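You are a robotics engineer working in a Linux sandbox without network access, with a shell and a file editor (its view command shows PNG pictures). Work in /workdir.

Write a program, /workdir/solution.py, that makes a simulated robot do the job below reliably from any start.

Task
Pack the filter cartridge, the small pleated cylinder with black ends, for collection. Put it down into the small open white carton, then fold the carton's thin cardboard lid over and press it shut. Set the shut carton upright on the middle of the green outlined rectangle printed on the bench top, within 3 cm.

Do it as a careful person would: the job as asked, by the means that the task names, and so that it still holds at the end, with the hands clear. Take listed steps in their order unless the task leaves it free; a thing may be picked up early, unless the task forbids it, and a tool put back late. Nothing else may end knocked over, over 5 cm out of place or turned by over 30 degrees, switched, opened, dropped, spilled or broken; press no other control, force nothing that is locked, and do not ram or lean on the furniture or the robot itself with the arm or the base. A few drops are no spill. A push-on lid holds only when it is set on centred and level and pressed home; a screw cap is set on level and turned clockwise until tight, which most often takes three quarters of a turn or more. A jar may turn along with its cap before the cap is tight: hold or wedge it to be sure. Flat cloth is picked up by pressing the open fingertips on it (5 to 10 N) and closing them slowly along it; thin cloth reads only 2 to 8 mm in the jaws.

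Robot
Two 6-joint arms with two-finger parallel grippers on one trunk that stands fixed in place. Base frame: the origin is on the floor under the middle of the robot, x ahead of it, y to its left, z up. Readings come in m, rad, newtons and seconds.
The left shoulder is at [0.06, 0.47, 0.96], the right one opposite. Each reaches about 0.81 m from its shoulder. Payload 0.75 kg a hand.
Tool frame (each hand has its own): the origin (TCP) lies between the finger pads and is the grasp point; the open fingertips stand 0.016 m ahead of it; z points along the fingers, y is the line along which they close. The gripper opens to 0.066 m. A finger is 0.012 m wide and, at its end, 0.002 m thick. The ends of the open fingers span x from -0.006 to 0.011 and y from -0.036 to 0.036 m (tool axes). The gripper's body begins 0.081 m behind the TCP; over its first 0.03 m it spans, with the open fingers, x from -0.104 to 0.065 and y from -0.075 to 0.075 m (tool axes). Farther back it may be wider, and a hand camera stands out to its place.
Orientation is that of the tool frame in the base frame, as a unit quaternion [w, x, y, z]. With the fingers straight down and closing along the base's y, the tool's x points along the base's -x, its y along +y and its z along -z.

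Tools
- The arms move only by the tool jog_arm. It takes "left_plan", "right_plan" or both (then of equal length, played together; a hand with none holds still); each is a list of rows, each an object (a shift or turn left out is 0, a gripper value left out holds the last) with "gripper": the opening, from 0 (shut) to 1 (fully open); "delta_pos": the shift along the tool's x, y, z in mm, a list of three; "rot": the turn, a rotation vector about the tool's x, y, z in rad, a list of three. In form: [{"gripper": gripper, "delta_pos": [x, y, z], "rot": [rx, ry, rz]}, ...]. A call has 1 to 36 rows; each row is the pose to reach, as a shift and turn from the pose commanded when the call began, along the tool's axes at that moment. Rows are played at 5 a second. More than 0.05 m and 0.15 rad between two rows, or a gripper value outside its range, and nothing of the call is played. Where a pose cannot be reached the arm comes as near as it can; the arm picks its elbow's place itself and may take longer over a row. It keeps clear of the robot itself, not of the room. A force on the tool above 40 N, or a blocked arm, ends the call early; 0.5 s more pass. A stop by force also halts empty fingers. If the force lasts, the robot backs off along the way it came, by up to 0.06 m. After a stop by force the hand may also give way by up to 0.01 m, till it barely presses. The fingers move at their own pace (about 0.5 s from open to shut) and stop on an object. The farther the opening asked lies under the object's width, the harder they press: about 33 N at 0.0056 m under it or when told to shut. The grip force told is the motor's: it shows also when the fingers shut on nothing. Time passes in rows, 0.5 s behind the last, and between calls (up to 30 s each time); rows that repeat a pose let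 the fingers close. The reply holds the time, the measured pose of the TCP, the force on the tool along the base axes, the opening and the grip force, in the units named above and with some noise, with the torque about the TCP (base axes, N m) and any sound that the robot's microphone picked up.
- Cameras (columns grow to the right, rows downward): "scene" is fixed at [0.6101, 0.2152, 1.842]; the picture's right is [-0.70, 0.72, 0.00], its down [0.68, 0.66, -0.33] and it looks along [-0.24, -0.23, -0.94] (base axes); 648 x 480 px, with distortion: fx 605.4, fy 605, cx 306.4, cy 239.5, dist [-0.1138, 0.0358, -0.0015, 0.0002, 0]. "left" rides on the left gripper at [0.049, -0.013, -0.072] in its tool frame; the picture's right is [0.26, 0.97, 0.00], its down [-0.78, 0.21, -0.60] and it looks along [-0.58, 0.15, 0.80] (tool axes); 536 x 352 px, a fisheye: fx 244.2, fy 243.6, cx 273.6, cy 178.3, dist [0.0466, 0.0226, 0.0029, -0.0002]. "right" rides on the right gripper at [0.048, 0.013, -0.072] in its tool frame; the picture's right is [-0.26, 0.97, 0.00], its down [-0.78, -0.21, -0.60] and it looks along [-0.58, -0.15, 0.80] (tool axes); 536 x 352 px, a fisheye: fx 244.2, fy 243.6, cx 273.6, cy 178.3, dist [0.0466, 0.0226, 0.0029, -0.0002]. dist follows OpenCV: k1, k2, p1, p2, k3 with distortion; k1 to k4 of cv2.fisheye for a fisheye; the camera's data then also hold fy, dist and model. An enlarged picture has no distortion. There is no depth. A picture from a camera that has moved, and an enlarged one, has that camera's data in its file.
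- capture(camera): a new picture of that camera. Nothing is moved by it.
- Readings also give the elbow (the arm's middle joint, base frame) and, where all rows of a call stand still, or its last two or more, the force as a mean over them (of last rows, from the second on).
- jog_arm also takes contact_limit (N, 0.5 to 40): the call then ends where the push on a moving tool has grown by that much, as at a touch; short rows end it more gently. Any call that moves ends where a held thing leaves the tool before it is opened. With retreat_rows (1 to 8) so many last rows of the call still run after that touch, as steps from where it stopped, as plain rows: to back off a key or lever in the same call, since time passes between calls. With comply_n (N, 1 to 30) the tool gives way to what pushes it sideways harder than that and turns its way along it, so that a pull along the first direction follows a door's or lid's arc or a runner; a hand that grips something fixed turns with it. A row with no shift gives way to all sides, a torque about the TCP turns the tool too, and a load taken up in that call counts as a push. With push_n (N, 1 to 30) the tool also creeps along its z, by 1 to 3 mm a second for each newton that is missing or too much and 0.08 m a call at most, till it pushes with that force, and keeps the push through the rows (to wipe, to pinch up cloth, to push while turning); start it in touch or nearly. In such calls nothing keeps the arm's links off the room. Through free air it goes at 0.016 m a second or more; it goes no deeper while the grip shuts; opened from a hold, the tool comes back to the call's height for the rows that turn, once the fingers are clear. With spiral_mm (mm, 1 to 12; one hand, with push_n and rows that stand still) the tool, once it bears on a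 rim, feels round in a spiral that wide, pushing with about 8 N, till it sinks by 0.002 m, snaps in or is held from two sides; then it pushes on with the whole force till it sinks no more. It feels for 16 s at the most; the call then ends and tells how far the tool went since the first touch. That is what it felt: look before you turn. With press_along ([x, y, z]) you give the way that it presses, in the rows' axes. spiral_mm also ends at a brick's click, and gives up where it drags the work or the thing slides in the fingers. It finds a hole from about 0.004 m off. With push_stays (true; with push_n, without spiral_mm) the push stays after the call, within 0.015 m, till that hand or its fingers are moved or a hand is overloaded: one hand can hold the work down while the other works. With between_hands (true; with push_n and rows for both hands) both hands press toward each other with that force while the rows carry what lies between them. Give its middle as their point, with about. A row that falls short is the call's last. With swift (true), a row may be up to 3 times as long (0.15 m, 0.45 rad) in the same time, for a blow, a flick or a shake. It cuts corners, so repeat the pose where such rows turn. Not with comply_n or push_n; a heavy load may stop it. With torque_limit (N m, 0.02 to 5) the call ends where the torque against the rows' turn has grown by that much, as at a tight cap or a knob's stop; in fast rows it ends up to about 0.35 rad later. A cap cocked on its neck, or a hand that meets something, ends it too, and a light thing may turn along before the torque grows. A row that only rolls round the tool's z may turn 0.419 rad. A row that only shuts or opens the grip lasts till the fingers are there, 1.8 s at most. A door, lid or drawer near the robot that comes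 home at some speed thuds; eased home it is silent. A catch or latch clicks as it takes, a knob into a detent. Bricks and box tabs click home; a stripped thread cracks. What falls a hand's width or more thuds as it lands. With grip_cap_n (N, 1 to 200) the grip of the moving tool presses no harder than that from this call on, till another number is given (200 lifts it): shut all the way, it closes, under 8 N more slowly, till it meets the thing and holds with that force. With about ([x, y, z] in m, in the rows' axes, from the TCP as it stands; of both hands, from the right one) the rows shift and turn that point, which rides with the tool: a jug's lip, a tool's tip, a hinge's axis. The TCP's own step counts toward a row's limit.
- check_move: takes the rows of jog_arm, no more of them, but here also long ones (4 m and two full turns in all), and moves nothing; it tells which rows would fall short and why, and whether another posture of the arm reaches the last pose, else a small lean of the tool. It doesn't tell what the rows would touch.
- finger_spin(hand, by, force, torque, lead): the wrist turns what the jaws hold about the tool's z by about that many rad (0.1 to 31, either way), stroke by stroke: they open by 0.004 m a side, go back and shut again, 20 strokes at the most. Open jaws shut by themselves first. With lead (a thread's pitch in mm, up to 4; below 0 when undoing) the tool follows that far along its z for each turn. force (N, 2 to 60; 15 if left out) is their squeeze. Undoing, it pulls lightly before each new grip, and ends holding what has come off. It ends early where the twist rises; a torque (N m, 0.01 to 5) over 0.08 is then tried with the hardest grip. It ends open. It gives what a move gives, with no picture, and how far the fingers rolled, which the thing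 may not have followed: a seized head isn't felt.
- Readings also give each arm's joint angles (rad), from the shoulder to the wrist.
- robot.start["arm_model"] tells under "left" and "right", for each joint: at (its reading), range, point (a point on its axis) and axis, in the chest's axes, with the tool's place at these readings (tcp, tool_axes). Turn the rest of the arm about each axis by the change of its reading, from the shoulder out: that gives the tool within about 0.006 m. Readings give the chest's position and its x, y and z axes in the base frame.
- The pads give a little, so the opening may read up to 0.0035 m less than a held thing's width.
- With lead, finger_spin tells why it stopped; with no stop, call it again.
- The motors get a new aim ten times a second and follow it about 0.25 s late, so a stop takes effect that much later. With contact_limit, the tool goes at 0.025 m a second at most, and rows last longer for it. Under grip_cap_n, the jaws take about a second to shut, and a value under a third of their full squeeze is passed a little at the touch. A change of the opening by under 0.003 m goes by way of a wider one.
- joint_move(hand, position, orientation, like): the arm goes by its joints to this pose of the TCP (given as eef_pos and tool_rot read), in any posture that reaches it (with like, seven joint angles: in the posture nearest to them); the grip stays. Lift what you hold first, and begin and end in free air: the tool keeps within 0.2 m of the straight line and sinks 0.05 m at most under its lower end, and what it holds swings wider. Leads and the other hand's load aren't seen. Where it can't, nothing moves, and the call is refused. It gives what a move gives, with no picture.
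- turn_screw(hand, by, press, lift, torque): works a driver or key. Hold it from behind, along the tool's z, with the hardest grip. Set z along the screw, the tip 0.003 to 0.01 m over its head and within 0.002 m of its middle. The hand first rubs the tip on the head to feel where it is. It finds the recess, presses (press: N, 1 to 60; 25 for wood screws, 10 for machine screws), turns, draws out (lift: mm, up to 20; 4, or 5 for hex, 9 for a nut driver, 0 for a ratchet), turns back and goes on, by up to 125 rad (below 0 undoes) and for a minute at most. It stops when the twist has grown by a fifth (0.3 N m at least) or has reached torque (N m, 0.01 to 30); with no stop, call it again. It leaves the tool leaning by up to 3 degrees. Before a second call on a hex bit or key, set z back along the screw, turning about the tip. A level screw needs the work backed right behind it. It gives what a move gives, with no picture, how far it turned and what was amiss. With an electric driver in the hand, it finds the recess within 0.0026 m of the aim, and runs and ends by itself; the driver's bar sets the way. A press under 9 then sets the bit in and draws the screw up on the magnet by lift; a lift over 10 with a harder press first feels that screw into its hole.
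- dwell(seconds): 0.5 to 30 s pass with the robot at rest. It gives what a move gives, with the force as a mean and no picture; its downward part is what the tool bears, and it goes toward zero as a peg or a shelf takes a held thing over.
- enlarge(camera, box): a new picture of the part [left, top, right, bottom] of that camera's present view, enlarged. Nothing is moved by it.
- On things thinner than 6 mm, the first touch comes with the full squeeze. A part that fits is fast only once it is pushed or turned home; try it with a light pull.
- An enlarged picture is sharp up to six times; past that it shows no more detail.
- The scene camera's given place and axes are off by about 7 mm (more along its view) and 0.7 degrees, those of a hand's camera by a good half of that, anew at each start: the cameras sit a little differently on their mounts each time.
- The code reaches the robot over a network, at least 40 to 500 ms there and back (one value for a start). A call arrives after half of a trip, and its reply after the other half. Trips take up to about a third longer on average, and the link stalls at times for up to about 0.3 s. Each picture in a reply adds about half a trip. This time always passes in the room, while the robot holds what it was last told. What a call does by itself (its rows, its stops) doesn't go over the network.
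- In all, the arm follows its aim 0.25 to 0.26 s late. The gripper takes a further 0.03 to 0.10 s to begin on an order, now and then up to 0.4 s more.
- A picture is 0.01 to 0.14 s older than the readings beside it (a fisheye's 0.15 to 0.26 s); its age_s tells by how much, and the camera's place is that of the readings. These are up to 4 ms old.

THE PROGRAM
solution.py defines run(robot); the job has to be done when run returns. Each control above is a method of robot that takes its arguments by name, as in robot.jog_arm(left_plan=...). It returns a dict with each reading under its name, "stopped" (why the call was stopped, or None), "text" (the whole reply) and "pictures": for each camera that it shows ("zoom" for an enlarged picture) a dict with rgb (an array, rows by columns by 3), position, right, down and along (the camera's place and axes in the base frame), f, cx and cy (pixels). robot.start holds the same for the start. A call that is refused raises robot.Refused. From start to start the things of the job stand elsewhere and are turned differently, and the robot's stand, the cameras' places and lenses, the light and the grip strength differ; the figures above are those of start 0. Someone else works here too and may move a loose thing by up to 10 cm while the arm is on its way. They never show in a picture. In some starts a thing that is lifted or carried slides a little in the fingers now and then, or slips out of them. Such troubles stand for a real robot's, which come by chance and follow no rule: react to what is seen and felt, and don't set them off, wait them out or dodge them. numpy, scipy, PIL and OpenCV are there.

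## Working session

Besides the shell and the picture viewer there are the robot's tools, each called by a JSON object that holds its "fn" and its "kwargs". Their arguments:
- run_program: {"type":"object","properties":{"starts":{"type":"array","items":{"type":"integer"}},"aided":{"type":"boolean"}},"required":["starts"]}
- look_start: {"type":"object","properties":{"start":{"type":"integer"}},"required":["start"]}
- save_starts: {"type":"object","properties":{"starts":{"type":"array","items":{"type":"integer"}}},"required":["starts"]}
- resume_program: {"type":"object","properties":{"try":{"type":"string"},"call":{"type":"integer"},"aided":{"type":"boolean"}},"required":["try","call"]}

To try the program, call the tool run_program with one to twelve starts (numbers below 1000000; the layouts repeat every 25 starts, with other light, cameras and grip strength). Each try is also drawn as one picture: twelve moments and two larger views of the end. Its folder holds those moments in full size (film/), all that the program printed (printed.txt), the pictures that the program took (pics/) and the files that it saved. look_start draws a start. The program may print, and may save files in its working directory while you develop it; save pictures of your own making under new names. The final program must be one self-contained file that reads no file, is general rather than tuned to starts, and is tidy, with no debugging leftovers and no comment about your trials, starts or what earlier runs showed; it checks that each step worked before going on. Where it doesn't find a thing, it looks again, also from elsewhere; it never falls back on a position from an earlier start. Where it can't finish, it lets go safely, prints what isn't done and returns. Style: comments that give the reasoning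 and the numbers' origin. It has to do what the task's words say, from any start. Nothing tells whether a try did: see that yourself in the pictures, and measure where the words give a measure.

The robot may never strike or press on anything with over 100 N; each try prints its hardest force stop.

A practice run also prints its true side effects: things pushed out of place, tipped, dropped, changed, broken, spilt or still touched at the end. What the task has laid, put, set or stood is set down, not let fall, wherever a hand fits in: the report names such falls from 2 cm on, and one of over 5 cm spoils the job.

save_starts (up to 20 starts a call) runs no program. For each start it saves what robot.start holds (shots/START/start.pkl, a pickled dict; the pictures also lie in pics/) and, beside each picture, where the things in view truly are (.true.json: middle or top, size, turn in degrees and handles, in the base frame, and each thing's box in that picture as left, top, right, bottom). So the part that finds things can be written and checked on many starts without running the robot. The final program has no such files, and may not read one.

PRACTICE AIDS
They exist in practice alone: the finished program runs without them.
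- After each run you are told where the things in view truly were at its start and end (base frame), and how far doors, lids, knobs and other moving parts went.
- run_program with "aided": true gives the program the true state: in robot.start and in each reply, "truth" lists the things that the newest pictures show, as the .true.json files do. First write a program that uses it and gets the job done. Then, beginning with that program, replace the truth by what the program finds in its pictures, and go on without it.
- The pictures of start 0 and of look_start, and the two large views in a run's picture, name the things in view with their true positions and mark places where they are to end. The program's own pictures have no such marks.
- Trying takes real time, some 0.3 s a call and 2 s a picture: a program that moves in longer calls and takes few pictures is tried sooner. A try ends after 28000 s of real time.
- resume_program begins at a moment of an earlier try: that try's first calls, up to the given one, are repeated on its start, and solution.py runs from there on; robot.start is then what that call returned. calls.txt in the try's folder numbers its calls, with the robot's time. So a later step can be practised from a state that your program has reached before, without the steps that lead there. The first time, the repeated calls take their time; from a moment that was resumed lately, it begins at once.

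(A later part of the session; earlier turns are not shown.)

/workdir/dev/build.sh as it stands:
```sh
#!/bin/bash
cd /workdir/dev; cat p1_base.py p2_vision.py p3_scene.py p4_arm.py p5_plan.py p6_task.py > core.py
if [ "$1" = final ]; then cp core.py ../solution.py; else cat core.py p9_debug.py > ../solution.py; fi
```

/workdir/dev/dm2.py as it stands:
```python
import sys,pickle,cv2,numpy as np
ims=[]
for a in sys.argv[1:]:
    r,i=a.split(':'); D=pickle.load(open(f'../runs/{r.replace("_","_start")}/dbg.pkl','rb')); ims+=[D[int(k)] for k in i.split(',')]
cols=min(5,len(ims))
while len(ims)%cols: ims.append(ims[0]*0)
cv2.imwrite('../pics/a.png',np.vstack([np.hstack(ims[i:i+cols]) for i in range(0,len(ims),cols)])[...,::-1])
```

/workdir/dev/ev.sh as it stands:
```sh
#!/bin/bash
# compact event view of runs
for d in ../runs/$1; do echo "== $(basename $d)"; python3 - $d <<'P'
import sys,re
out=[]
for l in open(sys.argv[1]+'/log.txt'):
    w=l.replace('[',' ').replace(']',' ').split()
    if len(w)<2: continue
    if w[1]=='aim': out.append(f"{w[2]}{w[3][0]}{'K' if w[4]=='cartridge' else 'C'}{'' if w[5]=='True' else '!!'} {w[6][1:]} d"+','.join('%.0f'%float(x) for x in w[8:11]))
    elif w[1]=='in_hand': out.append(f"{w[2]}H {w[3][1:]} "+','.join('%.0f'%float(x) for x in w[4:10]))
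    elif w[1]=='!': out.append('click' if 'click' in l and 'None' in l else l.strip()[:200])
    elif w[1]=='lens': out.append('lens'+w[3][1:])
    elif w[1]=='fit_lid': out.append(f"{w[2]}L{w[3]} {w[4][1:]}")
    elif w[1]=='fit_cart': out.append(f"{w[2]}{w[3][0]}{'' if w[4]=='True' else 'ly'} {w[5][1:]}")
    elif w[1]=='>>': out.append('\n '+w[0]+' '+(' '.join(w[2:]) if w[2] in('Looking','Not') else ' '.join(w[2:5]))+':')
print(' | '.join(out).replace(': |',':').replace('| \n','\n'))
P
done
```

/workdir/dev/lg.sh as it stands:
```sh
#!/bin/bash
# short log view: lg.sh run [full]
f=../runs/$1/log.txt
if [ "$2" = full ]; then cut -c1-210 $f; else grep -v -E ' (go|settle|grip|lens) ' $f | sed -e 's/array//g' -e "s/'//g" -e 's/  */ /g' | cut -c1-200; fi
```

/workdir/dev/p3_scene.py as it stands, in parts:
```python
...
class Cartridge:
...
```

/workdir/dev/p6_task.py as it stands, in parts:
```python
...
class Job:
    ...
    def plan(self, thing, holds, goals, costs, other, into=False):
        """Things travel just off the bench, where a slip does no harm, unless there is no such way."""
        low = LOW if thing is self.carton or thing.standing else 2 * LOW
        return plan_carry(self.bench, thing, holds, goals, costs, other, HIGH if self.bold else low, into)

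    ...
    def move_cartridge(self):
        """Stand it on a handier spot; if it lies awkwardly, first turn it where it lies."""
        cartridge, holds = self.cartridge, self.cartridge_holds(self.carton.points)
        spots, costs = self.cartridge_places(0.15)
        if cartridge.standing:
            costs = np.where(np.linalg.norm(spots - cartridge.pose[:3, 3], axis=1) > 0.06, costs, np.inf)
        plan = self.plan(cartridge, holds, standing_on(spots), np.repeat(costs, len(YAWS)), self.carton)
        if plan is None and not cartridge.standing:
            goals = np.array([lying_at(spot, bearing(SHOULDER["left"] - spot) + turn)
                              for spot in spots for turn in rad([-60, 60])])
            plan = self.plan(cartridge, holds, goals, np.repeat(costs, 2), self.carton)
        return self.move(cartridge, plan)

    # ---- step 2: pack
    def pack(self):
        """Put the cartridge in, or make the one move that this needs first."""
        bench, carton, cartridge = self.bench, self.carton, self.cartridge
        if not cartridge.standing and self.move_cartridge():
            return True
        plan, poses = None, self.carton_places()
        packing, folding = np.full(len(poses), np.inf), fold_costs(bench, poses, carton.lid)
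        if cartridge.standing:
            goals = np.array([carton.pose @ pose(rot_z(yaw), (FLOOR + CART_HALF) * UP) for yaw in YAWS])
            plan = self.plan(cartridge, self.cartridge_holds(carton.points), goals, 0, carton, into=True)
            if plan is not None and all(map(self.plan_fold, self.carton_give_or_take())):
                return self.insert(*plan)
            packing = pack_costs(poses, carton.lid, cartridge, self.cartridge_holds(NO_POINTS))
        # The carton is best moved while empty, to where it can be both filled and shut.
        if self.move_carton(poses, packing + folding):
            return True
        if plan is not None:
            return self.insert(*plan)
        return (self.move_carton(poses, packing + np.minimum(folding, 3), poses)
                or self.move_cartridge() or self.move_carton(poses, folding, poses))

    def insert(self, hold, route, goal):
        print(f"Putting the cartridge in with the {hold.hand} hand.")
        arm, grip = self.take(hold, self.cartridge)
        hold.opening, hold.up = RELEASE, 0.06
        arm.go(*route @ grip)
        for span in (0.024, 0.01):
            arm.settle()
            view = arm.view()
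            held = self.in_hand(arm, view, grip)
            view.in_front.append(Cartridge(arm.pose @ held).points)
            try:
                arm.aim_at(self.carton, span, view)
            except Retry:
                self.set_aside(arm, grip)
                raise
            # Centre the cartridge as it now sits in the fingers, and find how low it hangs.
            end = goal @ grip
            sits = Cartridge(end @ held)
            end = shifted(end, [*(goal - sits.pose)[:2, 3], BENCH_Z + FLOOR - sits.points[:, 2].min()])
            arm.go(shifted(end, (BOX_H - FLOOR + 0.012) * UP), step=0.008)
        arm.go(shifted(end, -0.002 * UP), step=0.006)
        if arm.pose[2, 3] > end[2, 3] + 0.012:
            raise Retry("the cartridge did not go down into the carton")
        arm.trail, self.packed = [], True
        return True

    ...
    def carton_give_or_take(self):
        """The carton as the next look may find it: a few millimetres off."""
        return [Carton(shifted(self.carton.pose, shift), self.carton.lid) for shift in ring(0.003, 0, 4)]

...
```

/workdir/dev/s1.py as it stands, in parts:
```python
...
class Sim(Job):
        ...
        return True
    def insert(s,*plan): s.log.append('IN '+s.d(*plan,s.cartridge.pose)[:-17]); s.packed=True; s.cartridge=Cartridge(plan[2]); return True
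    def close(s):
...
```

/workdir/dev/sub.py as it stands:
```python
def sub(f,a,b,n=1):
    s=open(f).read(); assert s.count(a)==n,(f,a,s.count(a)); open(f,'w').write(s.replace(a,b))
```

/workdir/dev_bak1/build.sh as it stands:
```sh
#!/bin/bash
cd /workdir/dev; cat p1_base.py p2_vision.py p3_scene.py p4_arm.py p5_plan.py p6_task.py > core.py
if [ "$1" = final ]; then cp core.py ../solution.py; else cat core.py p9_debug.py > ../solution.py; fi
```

```bash
cd /workdir/dev && export OMP_NUM_THREADS=1 OPENBLAS_NUM_THREADS=1 && python - <<'P'
from sub import sub
sub('p6_task.py','''            if plan is not None and all(map(self.plan_fold, self.carton_give_or_take())):
                return self.insert(*plan)
''','''            # Once the carton has been moved twice, moving it again is unlikely to help.
            weary = len(self.unsuited) >= 2
            if plan is not None and (weary or all(map(self.plan_fold, self.carton_give_or_take()))):
                return self.insert(*plan)
            if weary and self.move_cartridge():
                return True
''')
sub('p6_task.py','''            plan = self.plan(cartridge, holds, goals, np.repeat(costs, 2), self.carton)
''','''            plan = self.plan(cartridge, holds, goals, np.repeat(costs, 2), self.carton)
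        if plan is not None:
            self.unsuited = []
''')
sub('p6_task.py','''        arm.trail, self.packed = [], True
''','''        arm.trail, self.packed, self.unsuited = [], True, []
''')
sub('s1.py',"s.packed=True; s.cartridge=Cartridge(plan[2])","s.packed=True; s.unsuited=[]; s.cartridge=Cartridge(plan[2])")
P
./build.sh; python s1.py "[29,35]" cart 0 | cut -c1-420; for m in lying shut packed; do python s1.py "range(50)" $m 5 | cut -c1-420; done
```

```text
29 (0.31,0.03,-96) k(0.48,0.18) CARTO l w2 t0 c0.2 n14 h16 ->(0.36,0.08,15) | CARTO l w2 t0 c0.2 n7 h16 ->(0.38,0.12,30) | CARTO l w2 t15 c0.3 n7 h16 ->(0.38,0.06,30) | CARTO r w2 t-45 c0.2 n8 h16 ->(0.36,0.00,30) | CARTO r w2 t-15 c0.2 n6 h16 ->(0.38,-0.02,15) | CARTO r w2 t-30 c0.2 n7 h16 ->(0.40,0.02,15) | CARTO r w2 t-30 c0.2 n7 h16 ->(0.36,0.00,0) | CARTO l w2 t-15 c0.2 n7 h16 ->(0.38,0.04,0) | CARTO r w2 t-30 c
35 (0.45,-0.06,62) k(0.50,0.17) CARTO r w2 t45 c0.3 n9 h16 ->(0.50,0.00,15) | CARTO r w60 t58 c0.4 n8 h16 ->(0.50,0.06,15) | CARTR l w36 t20 c0.1 n16 h16 ->(0.48,0.38,30) | CARTO l w60 t58 c0.4 n9 h16 ->(0.50,0.14,30) | CARTO l w2 t15 c0.3 n8 h16 ->(0.50,0.14,75) | IN l w36 t-15 c0.1 n26 h16  | FOLD c1.1 0.0 deliver 60 n23 10s
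1 2 [0 0 0 0 0 0 0 1 0 0 1]
0 (0.51,0.08,-58) k(0.48,0.21) CARTR l w36 t-15 c0.0 n14 h32 ->(0.48,0.36,105) | CARTR l w36 t55 c0.0 n20 h32 ->(0.48,0.38,15) | CARTO l w2 t45 c0.3 n12 h16 ->(0.50,0.14,30) | CARTO l w2 t15 c0.3 n9 h16 ->(0.50,0.14,75) | IN l w36 t-15 c0.1 n26 h16  | FOLD c0.7 0.0 deliver 60 n18 7s
2 (0.43,-0.00,-57) k(0.39,0.09) CARTR l w36 t15 c0.0 n19 h32 ->(0.44,0.34,-139) | CARTR l w36 t55 c0.0 n21 h32 ->(0.44,0.34,-45) | CARTO l w2 t45 c0.3 n14 h16 ->(0.46,0.14,30) | CARTO l w2 t15 c0.3 n8 h16 ->(0.46,0.14,75) | IN l w36 t-15 c0.1 n24 h16  | FOLD c0.4 0.0 deliver 60 n20 10s
7 (0.38,0.12,-24) k(0.45,0.17) CARTO l w2 t0 c0.2 n8 h16 ->(0.36,0.08,15) | CARTR l w36 t45 c1.2 n14 h32 ->(0.40,0.26,-152) | CARTR l w36 t-35 c0.7 n18 h32 ->(0.40,0.26,-90) | CARTO l w2 t0 c0.2 n11 h16 ->(0.36,0.12,90) | IN l w36 t0 c0.0 n16 h16  | FOLD c0.4 0.0 deliver 75 n19 10s
13 (0.42,0.06,-22) k(0.52,0.07) CARTO l w2 t15 c0.3 n16 h16 ->(0.46,0.16,45) | CARTO l w2 t15 c0.3 n7 h16 ->(0.46,0.16,75) | CARTO l w2 t45 c0.6 n15 h16 ->(0.46,-0.02,105) | CARTO r w60 t58 c1.2 n7 h16 ->(0.46,-0.02,75) | CARTO r w2 t-45 c0.2 n7 h16 ->(0.46,-0.06,90) | CARTO r w2 t45 c0.3 n9 h16 ->(0.46,-0.02,30) | CARTO r w2 t30 c0.2 n7 h16 ->(0.46,-0.04,60) | CARTO r w2 t30 c0.2 n7 h16 ->(0.46,-0.08,60) | bold | CA
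21 (0.42,0.08,119) k(0.31,-0.03) CARTR r w36 t55 c0.0 n20 h32 ->(0.34,-0.06,15) | CARTO l w2 t45 c0.3 n11 h16 ->(0.44,-0.02,165) | CARTO r w2 t-15 c0.7 n13 h16 ->(0.44,-0.20,165) | IN r w36 t-8 c0.0 n16 h16 - | CARTO r w2 t0 c0.3 n13 h16 ->(0.38,-0.08,90) | FOLD c0.4 0.0 deliver 75 n9 7s
25 (0.51,0.08,-58) k(0.55,0.14) CARTR l w36 t55 c0.9 n19 h32 ->(0.48,0.36,45) | CARTO l w2 t45 c0.3 n12 h16 ->(0.50,0.14,30) | CARTO l w2 t15 c0.3 n9 h16 ->(0.50,0.14,75) | IN l w36 t-15 c0.1 n24 h16  | FOLD c1.4 0.0 NO-DELIVER | CARTO l w60 t58 c0.4 n19 h16 ->(0.52,-0.12,120) 7s
26 (0.30,0.05,-74) k(0.36,0.13) CARTO l w2 t-15 c0.2 n11 h16 ->(0.36,0.02,0) | CARTO r w2 t-30 c0.2 n6 h16 ->(0.38,0.00,15) | CARTO r w2 t30 c0.2 n8 h16 ->(0.36,-0.06,15) | CARTR l w36 t0 c0.0 n10 h32 ->(0.34,0.18,74) | CARTR l w36 t55 c0.0 n20 h32 ->(0.34,0.18,-15) | CARTO r w2 t45 c0.3 n12 h16 ->(0.36,0.06,90) | IN l w36 t-15 c0.3 n15 h16  | FOLD c0.4 0.0 deliver 75 n16 6s
27 (0.43,-0.00,-57) k(0.46,0.13) CARTR l w36 t15 c0.1 n17 h32 ->(0.44,0.34,-139) | CARTR l w36 t55 c0.0 n21 h32 ->(0.44,0.34,-45) | CARTO l w2 t45 c0.3 n14 h16 ->(0.46,0.14,30) | CARTO l w2 t15 c0.3 n9 h16 ->(0.46,0.14,75) | IN l w36 t-15 c0.1 n24 h16  | FOLD c0.5 0.0 deliver 60 n20 9s
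35 (0.45,-0.06,62) k(0.44,-0.00) CARTO r w60 t58 c0.6 n12 h16 ->(0.56,0.02,75) | CARTR r w36 t35 c0.0 n12 h32 ->(0.48,-0.12,65) | CARTR r w36 t55 c0.0 n5 h32 ->(0.48,-0.12,65) | CARTR r w36 t55 c0.0 n5 h32 ->(0.48,-0.12,65) | CARTR r w36 t35 c0.0 n5 h32 ->(0.48,-0.12,65) | CARTR r w36 t35 c0.0 n5 h32 ->(0.48,-0.12,65) | CARTR r w36 t35 c0.0 n5 h32 ->(0.48,-0.12,65) | CARTR r w36 t35 c0.0 n5 h32 ->(0.48,-0.12,65) | CA
46 (0.42,0.08,119) k(0.40,-0.01) CARTR r w36 t55 c0.4 n25 h32 ->(0.34,-0.06,105) | CARTO l w2 t45 c0.3 n12 h16 ->(0.44,-0.04,165) | CARTO r w2 t-15 c0.4 n12 h16 ->(0.44,-0.20,165) | IN r w36 t-8 c0.0 n16 h16 - | CARTO r w2 t0 c0.3 n13 h16 ->(0.38,-0.08,90) | FOLD c0.4 0.0 deliver 90 n9 6s
48 (0.30,0.07,-5) k(0.29,0.07) CARTO l w2 t-15 c0.5 n10 h16 ->(0.38,0.02,0) | CARTR l w36 t45 c0.4 n21 h32 ->(0.34,0.30,89) | CARTR l w36 t55 c0.0 n21 h32 ->(0.40,0.26,-15) | CARTO l w2 t15 c0.3 n13 h16 ->(0.36,0.12,90) | IN l w36 t0 c0.0 n15 h16  | FOLD c0.4 0.0 deliver 75 n19 11s
48 50 [ 0  0  0  0 15 24  8  0  1  0  2]
50 50 [ 0 48  2]
3 (0.52,0.08,-39) k(0.55,0.32) bold | STUCK 0s
15 (0.45,-0.00,138) k(0.36,0.26) bold | STUCK 0s
20 (0.48,-0.01,49) k(0.40,0.12) bold | STUCK 0s
27 (0.43,-0.00,49) k(0.38,0.24) bold | STUCK 0s
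41 (0.47,0.03,51) k(0.40,0.13) bold | STUCK 0s
45 50 [ 0 10 37  2  1]
```

{"fn": "run_program", "kwargs": {"starts": [39,40,41,42,44,45,46,47,48,49]}}

```text
start 39: the program ran to its end; ended at 148 s after 106 calls; force stops 0; side effects: none; picture: runs/015_start39/film.png
truly, at the start (base frame, m): filter cartridge middle [0.32, 0.217, 0.955], turned -31.0 degrees; small white carton top [0.355, -0.026, 0.934], turned 98.0 degrees; small white carton lid middle [0.305, -0.033, 1.016], turned to 130.0 degrees (shut 0.0, open 150.0); small white carton middle [0.355, -0.026, 0.96], turned 98.0 degrees; green pick-up mark top [0.365, -0.215, 0.93], turned -90.0 degrees; ash grey dummy cheese middle [0.57, 0.187, 0.947], turned -90.0 degrees; top right drawer middle [0.429, -0.045, 0.798], slid to 0.0 (shut 0.0, open 0.38); undersized dummy cheese middle [0.6, -0.189, 0.947], turned -90.0 degrees; round dummy cheese middle [0.61, 0.056, 0.954], turned -90.0 degrees; pass tray middle [0.6, 0.011, 0.955], turned -90.0 degrees; reject tray middle [0.6, -0.229, 0.955], turned -90.0 degrees
truly, at the end (base frame, m): small white carton top [0.369, -0.209, 0.934], turned 76.0 degrees; small white carton lid middle [0.37, -0.209, 0.992], turned to -0.0 degrees (shut 0.0, open 150.0); small white carton middle [0.369, -0.209, 0.96], turned 76.0 degrees; green pick-up mark top [0.365, -0.215, 0.93], turned -90.0 degrees; round dummy cheese middle [0.585, 0.462, 0.963], turned -90.0 degrees; tall white dummy cheese middle [0.56, 0.612, 0.959], turned -90.0 degrees; wire rack middle [0.635, 0.392, 0.936], turned -89.0 degrees; reject tray middle [0.6, -0.229, 0.955], turned -90.0 degrees; ash grey dummy cheese middle [0.57, 0.187, 0.947], turned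 -90.0 degrees
truly, parts that move: small white carton lid turns from 0 (shut) to 150 (open) degrees: 130 at the start, -0 to 130.6 on the way, -0 at the end; top right drawer slides from 0 (shut) to 380 (open) mm: 0 at the start, 0 to 0 on the way, 0 at the end; second right drawer slides from 0 (shut) to 380 (open) mm: 0 at the start, 0 to 0 on the way, 0 at the end
Moving the carton with the left hand.
Putting the cartridge in with the left hand.
Folding the lid over.
Setting the carton on the rectangle.
Done: the shut carton stands 8 mm from the rectangle's middle.

start 40: the program ran to its end; ended at 175 s after 102 calls; force stops 0; side effects: none; picture: runs/015_start40/film.png
truly, at the start (base frame, m): filter cartridge middle [0.357, 0.262, 0.955], turned 127.0 degrees; small white carton top [0.452, -0.002, 0.934], turned -118.0 degrees; small white carton lid middle [0.496, -0.026, 1.016], turned to 130.0 degrees (shut 0.0, open 150.0); small white carton middle [0.452, -0.002, 0.96], turned -118.0 degrees; green pick-up mark top [0.365, -0.065, 0.93], turned -90.0 degrees; reject tray middle [0.6, -0.076, 0.955], turned -90.0 degrees; undersized dummy cheese middle [0.6, -0.036, 0.947], turned -90.0 degrees; pass tray middle [0.6, 0.164, 0.955], turned -90.0 degrees; top right drawer middle [0.429, 0.105, 0.798], slid to 0.0 (shut 0.0, open 0.38); round dummy cheese middle [0.61, 0.209, 0.954], turned -90.0 degrees; ash grey dummy cheese middle [0.57, 0.339, 0.947], turned -90.0 degrees
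truly, at the end (base frame, m): small white carton top [0.369, -0.063, 0.934], turned 105.0 degrees; small white carton lid middle [0.37, -0.063, 0.992], turned to -0.0 degrees (shut 0.0, open 150.0); small white carton middle [0.369, -0.063, 0.96], turned 105.0 degrees; green pick-up mark top [0.365, -0.065, 0.93], turned -90.0 degrees; ash grey dummy cheese middle [0.57, 0.339, 0.947], turned -90.0 degrees; round dummy cheese middle [0.585, 0.614, 0.963], turned -90.0 degrees; wire rack middle [0.635, 0.544, 0.936], turned -89.0 degrees; tall white dummy cheese middle [0.56, 0.764, 0.959], turned -90.0 degrees
truly, parts that move: small white carton lid turns from 0 (shut) to 150 (open) degrees: 130 at the start, -0 to 130.2 on the way, -0 at the end; top right drawer slides from 0 (shut) to 380 (open) mm: 0 at the start, 0 to 0 on the way, 0 at the end; second right drawer slides from 0 (shut) to 380 (open) mm: 0 at the start, 0 to 0 on the way, 0 at the end
Moving the carton with the left hand.
Putting the cartridge in with the left hand.
Folding the lid over.
Setting the carton on the rectangle.
Done: the shut carton stands 4 mm from the rectangle's middle.

start 41: the program ran to its end; ended at 252 s after 151 calls; force stops 0; side effects: none; picture: runs/015_start41/film.png
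truly, at the start (base frame, m): filter cartridge middle [0.397, 0.133, 0.955], turned 79.0 degrees; small white carton top [0.466, 0.034, 0.934], turned -171.0 degrees; small white carton lid middle [0.474, -0.016, 1.016], turned to 130.0 degrees (shut 0.0, open 150.0); small white carton middle [0.466, 0.034, 0.96], turned -171.0 degrees; green pick-up mark top [0.415, -0.115, 0.93], turned -90.0 degrees; undersized dummy cheese middle [0.603, -0.06, 0.947], turned -90.0 degrees; reject tray middle [0.603, -0.1, 0.955], turned -90.0 degrees; pass tray middle [0.603, 0.14, 0.955], turned -90.0 degrees; round dummy cheese middle [0.613, 0.185, 0.954], turned -90.0 degrees; top right drawer middle [0.479, 0.055, 0.798], slid to 0.0 (shut 0.0, open 0.38); ash grey dummy cheese middle [0.573, 0.315, 0.947], turned -90.0 degrees
truly, at the end (base frame, m): small white carton top [0.421, -0.112, 0.934], turned 18.0 degrees; small white carton lid middle [0.421, -0.113, 0.992], turned to -0.0 degrees (shut 0.0, open 150.0); small white carton middle [0.421, -0.112, 0.96], turned 18.0 degrees; green pick-up mark top [0.415, -0.115, 0.93], turned -90.0 degrees; round dummy cheese middle [0.588, 0.59, 0.963], turned -90.0 degrees; ash grey dummy cheese middle [0.573, 0.315, 0.947], turned -90.0 degrees; wire rack middle [0.638, 0.52, 0.936], turned -89.0 degrees; tall white dummy cheese middle [0.563, 0.74, 0.959], turned -90.0 degrees
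truly, parts that move: small white carton lid turns from 0 (shut) to 150 (open) degrees: 130 at the start, -0 to 132.9 on the way, -0 at the end; top right drawer slides from 0 (shut) to 380 (open) mm: 0 at the start, 0 to 0 on the way, 0 at the end; second right drawer slides from 0 (shut) to 380 (open) mm: 0 at the start, 0 to 0 on the way, 0 at the end
Moving the carton with the left hand.
Putting the cartridge in with the left hand.
Moving the carton with the left hand.
Folding the lid over.
Setting the carton on the rectangle.
Done: the shut carton stands 6 mm from the rectangle's middle.

start 42: the program ran to its end; ended at 166 s after 108 calls; force stops 0; side effects: none; picture: runs/015_start42/film.png
truly, at the start (base frame, m): filter cartridge middle [0.328, 0.209, 0.955], turned 32.0 degrees; small white carton top [0.419, 0.134, 0.934], turned -113.0 degrees; small white carton lid middle [0.465, 0.115, 1.016], turned to 130.0 degrees (shut 0.0, open 150.0); small white carton middle [0.419, 0.134, 0.96], turned -113.0 degrees; green pick-up mark top [0.365, -0.165, 0.93], turned -90.0 degrees; ash grey dummy cheese middle [0.527, 0.265, 0.947], turned -90.0 degrees; round dummy cheese middle [0.567, 0.135, 0.954], turned -90.0 degrees; pass tray middle [0.557, 0.09, 0.955], turned -90.0 degrees; flat orange dummy cheese middle [0.657, 0.25, 0.944], turned -90.0 degrees; undersized dummy cheese middle [0.557, -0.11, 0.947], turned -90.0 degrees
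truly, at the end (base frame, m): small white carton top [0.362, -0.165, 0.934], turned 91.0 degrees; small white carton lid middle [0.364, -0.165, 0.992], turned to -0.0 degrees (shut 0.0, open 150.0); small white carton middle [0.362, -0.165, 0.96], turned 91.0 degrees; green pick-up mark top [0.365, -0.165, 0.93], turned -90.0 degrees; round dummy cheese middle [0.542, 0.54, 0.963], turned -90.0 degrees; wire rack middle [0.592, 0.47, 0.936], turned -89.0 degrees; tall white dummy cheese middle [0.517, 0.69, 0.959], turned -90.0 degrees; ash grey dummy cheese middle [0.527, 0.265, 0.947], turned -90.0 degrees; round dummy cheese middle [0.642, 0.535, 0.962], turned -60.0 degrees
truly, parts that move: small white carton lid turns from 0 (shut) to 150 (open) degrees: 130 at the start, -0 to 130.5 on the way, -0 at the end; second right drawer slides from 0 (shut) to 380 (open) mm: 0 at the start, 0 to 0 on the way, 0 at the end; top right drawer slides from 0 (shut) to 380 (open) mm: 0 at the start, 0 to 0 on the way, 0 at the end
Moving the carton with the left hand.
Putting the cartridge in with the left hand.
Folding the lid over.
Setting the carton on the rectangle.
Done: the shut carton stands 3 mm from the rectangle's middle.

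start 44: the program ran to its end; ended at 201 s after 127 calls; force stops 0; side effects: none; picture: runs/015_start44/film.png
truly, at the start (base frame, m): filter cartridge middle [0.347, 0.213, 0.955], turned -59.0 degrees; small white carton top [0.454, 0.11, 0.934], turned -18.0 degrees; small white carton lid middle [0.469, 0.158, 1.016], turned to 130.0 degrees (shut 0.0, open 150.0); small white carton middle [0.454, 0.11, 0.96], turned -18.0 degrees; green pick-up mark top [0.415, -0.215, 0.93], turned -90.0 degrees; ash grey dummy cheese middle [0.581, 0.215, 0.947], turned -90.0 degrees; round dummy cheese middle [0.621, 0.085, 0.954], turned -90.0 degrees; pass tray middle [0.611, 0.04, 0.955], turned -90.0 degrees
truly, at the end (base frame, m): small white carton top [0.414, -0.213, 0.934], turned 76.0 degrees; small white carton lid middle [0.416, -0.213, 0.992], turned to -0.0 degrees (shut 0.0, open 150.0); small white carton middle [0.414, -0.213, 0.96], turned 76.0 degrees; green pick-up mark top [0.415, -0.215, 0.93], turned -90.0 degrees; round dummy cheese middle [0.596, 0.49, 0.963], turned -90.0 degrees; tall white dummy cheese middle [0.571, 0.64, 0.959], turned -90.0 degrees; wire rack middle [0.646, 0.42, 0.936], turned -89.0 degrees; ash grey dummy cheese middle [0.581, 0.215, 0.947], turned -90.0 degrees; round dummy cheese middle [0.696, 0.485, 0.962], turned -60.0 degrees
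truly, parts that move: small white carton lid turns from 0 (shut) to 150 (open) degrees: 130 at the start, -0 to 130.9 on the way, -0 at the end; top right drawer slides from 0 (shut) to 380 (open) mm: 0 at the start, 0 to 0 on the way, 0 at the end; second right drawer slides from 0 (shut) to 380 (open) mm: 0 at the start, 0 to 0 on the way, 0 at the end
Moving the carton with the left hand.
Looking again: the left hand does not find the carton where it was.
Moving the carton with the left hand.
Putting the cartridge in with the left hand.
Folding the lid over.
Setting the carton on the rectangle.
Done: the shut carton stands 1 mm from the rectangle's middle.

start 45: the program ran to its end; ended at 526 s after 258 calls; force stops 0; side effects: none; picture: runs/015_start45/film.png
truly, at the start (base frame, m): filter cartridge middle [0.398, 0.122, 0.955], turned -119.0 degrees; small white carton top [0.48, -0.01, 0.934], turned -130.0 degrees; small white carton lid middle [0.519, -0.042, 1.016], turned to 130.0 degrees (shut 0.0, open 150.0); small white carton middle [0.48, -0.01, 0.96], turned -130.0 degrees; green pick-up mark top [0.465, -0.165, 0.93], turned -90.0 degrees; pass tray middle [0.649, 0.09, 0.955], turned -90.0 degrees; undersized dummy cheese middle [0.649, -0.11, 0.947], turned -90.0 degrees; round dummy cheese middle [0.659, 0.135, 0.954], turned -90.0 degrees; ash grey dummy cheese middle [0.619, 0.265, 0.947], turned -90.0 degrees; reject tray middle [0.649, -0.15, 0.955], turned -90.0 degrees; top right drawer middle [0.529, 0.005, 0.798], slid to 0.0 (shut 0.0, open 0.38)
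truly, at the end (base frame, m): filter cartridge middle [0.398, 0.122, 0.955], turned -119.0 degrees; small white carton top [0.478, 0.257, 0.934], turned -106.0 degrees; small white carton lid middle [0.526, 0.243, 1.016], turned to 130.7 degrees (shut 0.0, open 150.0); small white carton middle [0.478, 0.257, 0.96], turned -106.0 degrees; green pick-up mark top [0.465, -0.165, 0.93], turned -90.0 degrees; round dummy cheese middle [0.634, 0.54, 0.963], turned -90.0 degrees; tall white dummy cheese middle [0.609, 0.69, 0.959], turned -90.0 degrees; ash grey dummy cheese middle [0.619, 0.265, 0.947], turned -90.0 degrees; wire rack middle [0.684, 0.47, 0.936], turned -89.0 degrees
truly, parts that move: small white carton lid turns from 0 (shut) to 150 (open) degrees: 130 at the start, 130 to 130.7 on the way, 130.7 at the end; top right drawer slides from 0 (shut) to 380 (open) mm: 0 at the start, 0 to 0 on the way, 0 at the end; second right drawer slides from 0 (shut) to 380 (open) mm: 0 at the start, 0 to 0 on the way, 0 at the end
s.
Moving the carton with the right hand.
Looking again: the right hand does not find the carton where it was.
Moving the carton with the right hand.
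Looking again: the right hand does not find the carton where it was.
Moving the carton with the right hand.
Looking again: the right hand does not find the carton where it was.
Moving the carton with the right hand.
Looking again: the right hand does not find the carton where it was.
Moving the carton with the right hand.
Looking again: the right hand does not find the carton where it was.
Moving the carton with the right hand.
Looking again: the right hand does not find the carton where it was.
Moving the carton with the right hand.
Looking again: the right hand does not find the carton where it was.
Moving the carton with the right hand.
Looking again: the right hand does not find the carton where it was.
Moving the carton with the right hand.
Looking again: the right hand does not find the carton where it was.
Moving the carton with the right hand.
Looking again: the right hand does not find the carton where it was.
Moving the carton with the right hand.
Looking again: the right hand does not find the carton where it was.
Moving the carton with the right hand.
Looking again: the right hand does not find the carton where it was.
Moving the carton with the right hand.
Looking again: the right hand does not find the carton where it was.
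Moving the carton with the right hand.
Looking again: the right hand does not find the carton where it was.
Moving the carton with the right hand.
Looking again: the right hand does not find the carton where it was.
Moving the carton with the right hand.
Looking again: the right hand does not find the carton where it was.
Moving the carton with the right hand.
Looking again: the right hand does not find the carton where it was.
Moving the carton with the right hand.
Looking again: the right hand does not find the carton where it was.
Moving the carton with the right hand.
Looking again: the right hand does not find the carton where it was.
Moving the carton with the right hand.
Looking again: the right hand does not find the carton where it was.
Moving the carton with the right hand.
Looking again: the right hand does not find the carton where it was.
Moving the carton with the right hand.
Looking again: the right hand does not find the carton where it was.
Not finished: the cartridge is not in the carton; the lid is not shut; the carton is not on the middle of the rectangle.

start 46: the program ran to its end; ended at 244 s after 166 calls; force stops 0; side effects: none; picture: runs/015_start46/film.png
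truly, at the start (base frame, m): filter cartridge middle [0.28, 0.019, 0.955], turned 35.0 degrees; small white carton top [0.418, 0.078, 0.934], turned 119.0 degrees; small white carton lid middle [0.374, 0.054, 1.016], turned to 130.0 degrees (shut 0.0, open 150.0); small white carton middle [0.418, 0.078, 0.96], turned 119.0 degrees; green pick-up mark top [0.365, -0.165, 0.93], turned -90.0 degrees; undersized dummy cheese middle [0.6, -0.135, 0.947], turned -90.0 degrees; ash grey dummy cheese middle [0.57, 0.24, 0.947], turned -90.0 degrees; reject tray middle [0.6, -0.175, 0.955], turned -90.0 degrees; round dummy cheese middle [0.61, 0.11, 0.954], turned -90.0 degrees; pass tray middle [0.6, 0.065, 0.955], turned -90.0 degrees; top right drawer middle [0.429, 0.005, 0.798], slid to 0.0 (shut 0.0, open 0.38)
truly, at the end (base frame, m): small white carton top [0.373, -0.167, 0.934], turned 75.0 degrees; small white carton lid middle [0.374, -0.167, 0.992], turned to -0.0 degrees (shut 0.0, open 150.0); small white carton middle [0.373, -0.167, 0.96], turned 75.0 degrees; green pick-up mark top [0.365, -0.165, 0.93], turned -90.0 degrees; round dummy cheese middle [0.585, 0.515, 0.963], turned -90.0 degrees; tall white dummy cheese middle [0.56, 0.665, 0.959], turned -90.0 degrees; wire rack middle [0.635, 0.445, 0.936], turned -89.0 degrees; ash grey dummy cheese middle [0.57, 0.24, 0.947], turned -90.0 degrees; round dummy cheese middle [0.685, 0.51, 0.962], turned -60.0 degrees
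truly, parts that move: small white carton lid turns from 0 (shut) to 150 (open) degrees: 130 at the start, -0 to 130.3 on the way, -0 at the end; top right drawer slides from 0 (shut) to 380 (open) mm: 0 at the start, 0 to 0 on the way, 0 at the end; second right drawer slides from 0 (shut) to 380 (open) mm: 0 at the start, 0 to 0 on the way, 0 at the end; gauge power key slides from 0 (shut) to 2 (open) mm: -0 at the start, -0 to -0 on the way, -0 at the end
Moving the carton with the left hand.
Putting the cartridge in with the left hand.
Looking again: the left hand does not find the cartridge where it was.
Moving the carton with the left hand.
Moving the cartridge with the left hand.
Putting the cartridge in with the left hand.
Folding the lid over.
Setting the carton on the rectangle.
Done: the shut carton stands 8 mm from the rectangle's middle.

start 47: the program ran to its end; ended at 148 s after 112 calls; force stops 0; side effects: none; picture: runs/015_start47/film.png
truly, at the start (base frame, m): filter cartridge middle [0.332, 0.224, 0.955], turned 24.0 degrees; small white carton top [0.383, -0.048, 0.934], turned -135.0 degrees; small white carton lid middle [0.419, -0.083, 1.016], turned to 130.0 degrees (shut 0.0, open 150.0); small white carton middle [0.383, -0.048, 0.96], turned -135.0 degrees; green pick-up mark top [0.415, -0.115, 0.93], turned -90.0 degrees; top right drawer middle [0.479, 0.055, 0.798], slid to 0.0 (shut 0.0, open 0.38); pass tray middle [0.65, 0.109, 0.955], turned -90.0 degrees; ash grey dummy cheese middle [0.62, 0.284, 0.947], turned -90.0 degrees; reject tray middle [0.65, -0.131, 0.955], turned -90.0 degrees; undersized dummy cheese middle [0.65, -0.091, 0.947], turned -90.0 degrees; round dummy cheese middle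 [0.66, 0.154, 0.954], turned -90.0 degrees
truly, at the end (base frame, m): small white carton top [0.416, -0.115, 0.934], turned 91.0 degrees; small white carton lid middle [0.418, -0.115, 0.992], turned to -0.0 degrees (shut 0.0, open 150.0); small white carton middle [0.416, -0.115, 0.96], turned 91.0 degrees; green pick-up mark top [0.415, -0.115, 0.93], turned -90.0 degrees; round dummy cheese middle [0.635, 0.559, 0.963], turned -90.0 degrees; ash grey dummy cheese middle [0.62, 0.284, 0.947], turned -90.0 degrees; tall white dummy cheese middle [0.61, 0.709, 0.959], turned -90.0 degrees
truly, parts that move: small white carton lid turns from 0 (shut) to 150 (open) degrees: 130 at the start, -0 to 131.6 on the way, -0 at the end; top right drawer slides from 0 (shut) to 380 (open) mm: 0 at the start, 0 to 0 on the way, 0 at the end; second right drawer slides from 0 (shut) to 380 (open) mm: 0 at the start, 0 to 0 on the way, 0 at the end
Moving the carton with the left hand.
Putting the cartridge in with the left hand.
Folding the lid over.
Setting the carton on the rectangle.
Done: the shut carton stands 3 mm from the rectangle's middle.

start 48: the program ran to its end; ended at 158 s after 115 calls; force stops 0; side effects: none; picture: runs/015_start48/film.png
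truly, at the start (base frame, m): filter cartridge middle [0.325, 0.148, 0.955], turned -62.0 degrees; small white carton top [0.296, 0.075, 0.934], turned -5.0 degrees; small white carton lid middle [0.3, 0.125, 1.016], turned to 130.0 degrees (shut 0.0, open 150.0); small white carton middle [0.296, 0.075, 0.96], turned -5.0 degrees; green pick-up mark top [0.365, -0.165, 0.93], turned -90.0 degrees; ash grey dummy cheese middle [0.515, 0.265, 0.947], turned -90.0 degrees; round dummy cheese middle [0.555, 0.135, 0.954], turned -90.0 degrees; pass tray middle [0.545, 0.09, 0.955], turned -90.0 degrees; undersized dummy cheese middle [0.545, -0.11, 0.947], turned -90.0 degrees; reject tray middle [0.545, -0.15, 0.955], turned -90.0 degrees; top right drawer middle [0.429, 0.005, 0.798], slid to 0.0 (shut 0.0, open 0.38); flat orange dummy cheese middle [0.645, 0.25, 0.944], turned -90.0 degrees; wire rack middle [0.58, 0.47, 0.936], turned -89.0 degrees
truly, at the end (base frame, m): small white carton top [0.359, -0.174, 0.934], turned -30.0 degrees; small white carton lid middle [0.358, -0.175, 0.992], turned to -0.0 degrees (shut 0.0, open 150.0); small white carton middle [0.359, -0.174, 0.96], turned -30.0 degrees; green pick-up mark top [0.365, -0.165, 0.93], turned -90.0 degrees; round dummy cheese middle [0.53, 0.54, 0.963], turned -90.0 degrees; wire rack middle [0.58, 0.47, 0.936], turned -89.0 degrees; ash grey dummy cheese middle [0.515, 0.265, 0.947], turned -90.0 degrees
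truly, parts that move: small white carton lid turns from 0 (shut) to 150 (open) degrees: 130 at the start, -0 to 130.1 on the way, -0 at the end; top right drawer slides from 0 (shut) to 380 (open) mm: 0 at the start, 0 to 0 on the way, 0 at the end; second right drawer slides from 0 (shut) to 380 (open) mm: 0 at the start, 0 to 0 on the way, 0 at the end
Putting the cartridge in with the left hand.
Looking again: the left hand does not find the cartridge where it was.
Putting the cartridge in with the left hand.
Folding the lid over.
Setting the carton on the rectangle.
Done: the shut carton stands 9 mm from the rectangle's middle.

start 49: the program ran to its end; ended at 187 s after 138 calls; force stops 0; side effects: none; picture: runs/015_start49/film.png
truly, at the start (base frame, m): filter cartridge middle [0.341, 0.195, 0.955], turned -159.0 degrees; small white carton top [0.351, -0.015, 0.934], turned -175.0 degrees; small white carton lid middle [0.355, -0.065, 1.016], turned to 130.0 degrees (shut 0.0, open 150.0); small white carton middle [0.351, -0.015, 0.96], turned -175.0 degrees; green pick-up mark top [0.415, -0.115, 0.93], turned -90.0 degrees; pass tray middle [0.597, 0.14, 0.955], turned -90.0 degrees; reject tray middle [0.597, -0.1, 0.955], turned -90.0 degrees; undersized dummy cheese middle [0.597, -0.06, 0.947], turned -90.0 degrees; round dummy cheese middle [0.607, 0.185, 0.954], turned -90.0 degrees; top right drawer middle [0.479, 0.055, 0.798], slid to 0.0 (shut 0.0, open 0.38); ash grey dummy cheese middle [0.567, 0.315, 0.947], turned -90.0 degrees
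truly, at the end (base frame, m): small white carton top [0.413, -0.111, 0.934], turned 75.0 degrees; small white carton lid middle [0.415, -0.111, 0.992], turned to -0.0 degrees (shut 0.0, open 150.0); small white carton middle [0.413, -0.111, 0.96], turned 75.0 degrees; green pick-up mark top [0.415, -0.115, 0.93], turned -90.0 degrees; round dummy cheese middle [0.582, 0.59, 0.963], turned -90.0 degrees; ash grey dummy cheese middle [0.567, 0.315, 0.947], turned -90.0 degrees; wire rack middle [0.632, 0.52, 0.936], turned -89.0 degrees; round dummy cheese middle [0.682, 0.585, 0.962], turned -60.0 degrees
truly, parts that move: small white carton lid turns from 0 (shut) to 150 (open) degrees: 130 at the start, -0 to 130.1 on the way, -0 at the end; top right drawer slides from 0 (shut) to 380 (open) mm: 0 at the start, 0 to 0 on the way, 0 at the end; second right drawer slides from 0 (shut) to 380 (open) mm: 0 at the start, 0 to 0 on the way, 0 at the end
Moving the carton with the left hand.
Putting the cartridge in with the left hand.
Folding the lid over.
Setting the carton on the rectangle.
Done: the shut carton stands 4 mm from the rectangle's middle.
```

```bash
cd /workdir/dev && ./lg.sh 015_start45 | head -40 | cut -c1-180; ./ev.sh '015_start4[1468]'
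```

```text
 4.0 fit_lid 0 130 0.63
 4.0 fit_cart 1 bench True 0.52 1.00
 4.0 SURVEY carton [461.5 -5.4] -130 130 cart [379.8 125.8] True packed False shut False mark [ 444.7 -161.4] 
 4.0 plan cartridge 167 24 0.2s None
 4.0 plan carton 8 592 0.1s (left, w2, tilt 30, cost 0.6, to, ([460., 260.]), -105, n, 18, h 16)
 4.0 >> Moving the carton with the left hand.
 17.5 aim 2 left carton True 0.68 d [15.5 -6.4 -1. ] shift [-15.6 3.3 2.5] twist [ 1.3 -0.3 -0.4]
 23.0 aim 3 left carton True 0.58 d [1.7 0.2 0. ] shift [-17.4 2.5 2.7] twist [ 1.7 -0.2 -0. ]
 44.1 fit_lid 4 130 0.55
 44.1 fit_lid 5 130 0.54
 44.1 fit_lid 6 15 0.69
 44.1 fit_cart 7 bench True 0.52 1.00
 44.1 SURVEY carton [ 480.7 -238.1] 180 15 cart [379.9 125.8] True packed False shut False mark [ 444.7 -161.4] 
 44.1 plan cartridge 158 24 0.1s None
 44.1 plan cartridge 158 1176 8.6s None
 44.1 plan carton 9 65 0.0s None
 44.1 plan carton 9 303 0.1s (right, w60, tilt -45, cost 0.0, to, ([440., -40.]), -195, n, 15, h 16)
 44.1 >> Moving the carton with the right hand.
 67.2 aim 8 right carton False 0.12 d [-28.5 3.6 -2.6] shift [0. 0. 0.] twist [0. 0. 0.]
 67.2 >> Looking again: the right hand does not find the carton where it was.
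 72.8 fit_lid 9 15 0.69
 72.8 fit_cart 10 bench True 0.53 1.00
 72.8 SURVEY carton [ 480.7 -238.2] 180 15 cart [379.8 125.8] True packed False shut False mark [ 444.7 -161.4] 
 72.8 plan cartridge 158 24 0.1s None
 72.8 plan cartridge 158 1176 7.4s None
 72.8 plan carton 9 65 0.0s None
 72.8 plan carton 9 303 0.1s (right, w60, tilt 45, cost 0.0, to, ([440., -40.]), -195, n, 15, h 16)
 72.8 >> Moving the carton with the right hand.
 88.5 aim 11 right carton False 0.32 d [25.8 24.3 -0.4] shift [0. 0. 0.] twist [0. 0. 0.]
 88.5 >> Looking again: the right hand does not find the carton where it was.
 92.9 fit_lid 12 15 0.69
 92.9 fit_cart 13 bench True 0.52 1.00
 92.9 SURVEY carton [ 480.7 -238.2] 180 15 cart [379.9 125.7] True packed False shut False mark [ 444.7 -161.4] 
 92.9 plan cartridge 158 24 0.1s None
 92.9 plan cartridge 158 1176 7.0s None
 92.9 plan carton 9 65 0.0s None
 92.9 plan carton 9 303 0.1s (right, w60, tilt 58, cost 0.4, to, ([440., -40.]), -195, n, 15, h 16)
 92.9 >> Moving the carton with the right hand.
108.2 aim 14 right carton False 0.33 d [14.6 19.8 -0.9] shift [0. 0. 0.] twist [0. 0. 0.]
108.2 >> Looking again: the right hand does not find the carton where it was.
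== 015_start41
0L130 .60 | 1b .52 | 2bly .40 | 3bly .25 | 4bly .21 | 5bly .31 | 6bly .37 
 4.5 Moving the carton: lens.62 | 7lC .70 d-1,-6,-9 | 8lC .64 d2,-1,3 | 9L130 .67 | 10b .55 
 66.8 Putting the cartridge: 11lK .75 d5,8,2 | 12lK .63 d0,1,1 | 13H .51 -1,1,-0,-0,0,-0 | 14lC .69 d-1,-1,2 | 15H .52 -0,1,-1,0,0,-0 | 16lC .67 d0,0,0 | 17L130 .67 | 18i .50 
 115.3 Moving the carton: 19lC .57 d5,7,-1 | 20lC .62 d1,-4,1 | 21L130 .66 | 22i .37 | 23bly .08 | 24bly .33 | 25bly .40 | 26bly .23 | 27bly .21 | 28bly .37 | 29lC .60 d8,4,-2 | 30i .54 
 174.2 Folding the lid: lens.69 | 31rC .64 d-18,-10,-8 | 32rC .60 d8,-9,-0 | 33rC .64 d1,-1,-2 | 34lC .56 d0,0,-7 | click | 35L0 .71 
 231.2 Setting the carton: 36L0 .73 
 250.5 Done: the shut:
== 015_start44
0L130 .73 | 1b .65 
 2.7 Moving the carton: lens.63 | 2lC .69 d-8,-13,0 | 3lC!! .17 d-4,7,1 
 28.2 Looking again: the left hand does not find the carton where it was.: 4L130 .75 | 5b .64 
 35.3 Moving the carton: 6lC .71 d-2,-2,1 | 7lC .66 d2,1,1 | 8L130 .64 | 9b .64 
 80.2 Putting the cartridge: 10lK .82 d-4,-4,-4 | 11lK .71 d0,0,1 | 12H .62 0,0,-0,-0,0,-0 | 13lC .73 d4,4,-2 | 14H .63 1,0,-1,-0,0,-0 | 15lC .71 d2,-0,1 | 16L130 .65 | 17i .64 
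 126.2 Folding the lid: lens.69 | 18rC .67 d1,-9,-1 | 19rC .68 d0,-0,-2 | 20rC .65 d-0,-0,0 | 21lC .59 d5,8,1 | click | 22L0 .68 
 181.4 Setting the carton: 23L0 .75 
 200.8 Done: the shut:
== 015_start46
0L130 .60 | 1b .60 
 4.0 Moving the carton: lens.69 | 2lC .66 d-6,5,-3 | 3lC .57 d-0,-0,1 | 4L130 .64 | 5b .57 
 41.7 Putting the cartridge: 6lK .72 d3,1,0 | 7lK!! .12 d4,-6,-2 
 55.0 Looking again: the left hand does not find the cartridge where it was.: 8L130 .65 | 9bly .14 | 10b .64 
 60.0 Moving the carton: 11lC .69 d2,1,1 | 12lC .59 d1,0,-3 | 13L130 .63 | 14b .64 
 92.3 Moving the cartridge: 15lK .59 d2,0,1 | 16lK .52 d-5,-1,0 | 17L130 .65 | 18b .58 
 130.2 Putting the cartridge: 19lK .71 d8,3,-2 | 20lK .62 d0,-0,1 | 21H .55 0,1,-0,-0,0,0 | 22lC .64 d-1,0,2 | 23H .53 0,1,-1,-0,0,-0 | 24lC .62 d0,-0,0 | 25L130 .64 | 26i .48 
 174.6 Folding the lid: lens.64 | 27rC .57 d-12,4,-2 | 28rC .68 d4,-2,3 | 29rC .66 d0,-0,-0 | 30lC .60 d0,-0,5 | click | 31L0 .58 
 226.3 Setting the carton: 32L0 .71 
 243.3 Done: the shut:
== 015_start48
0L130 .71 | 1bly .35 | 2bly .38 | 3bly .19 | 4bly .31 | 5bly .27 | 6bly .38 | 7ily .15 | lens.73 | 8lC .64 d0,-18,5 | 9b .66 
 33.4 Putting the cartridge: 10lK .56 d1,-9,3 | 11lK!! .08 d6,7,1 
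 43.5 Looking again: the left hand does not find the cartridge where it was.: 12L130 .70 | 13bly .12 | 14b .70 
 48.1 Putting the cartridge: 15lK .80 d4,-7,2 | 16lK .73 d1,-0,2 | 17H .61 1,2,-0,-0,-0,-0 | 18lC .72 d-4,-2,-2 | 19H .65 0,1,0,-0,-0,-0 | 20lC .66 d2,2,5 | 21L130 .69 | 22i .66 
 90.3 Folding the lid: lens.66 | 23rC .58 d22,3,9 | 24rC .70 d-5,7,5 | 25rC .74 d-0,-1,0 | 26lC .58 d14,-9,10 | click | 27L0 .69 
 141.7 Setting the carton: 28L0 .74 
 157.1 Done: the shut:
```

```bash
cd /workdir/dev && python dm2.py 015_45:0,1,4,5,6 015_41:1,2,18,22,30 015_48:0,1,7,8,9 && ls ../runs/015_start45/pics | grep scene | head -4
```

```text
000_scene.json
000_scene.png
003_scene.json
003_scene.png
```

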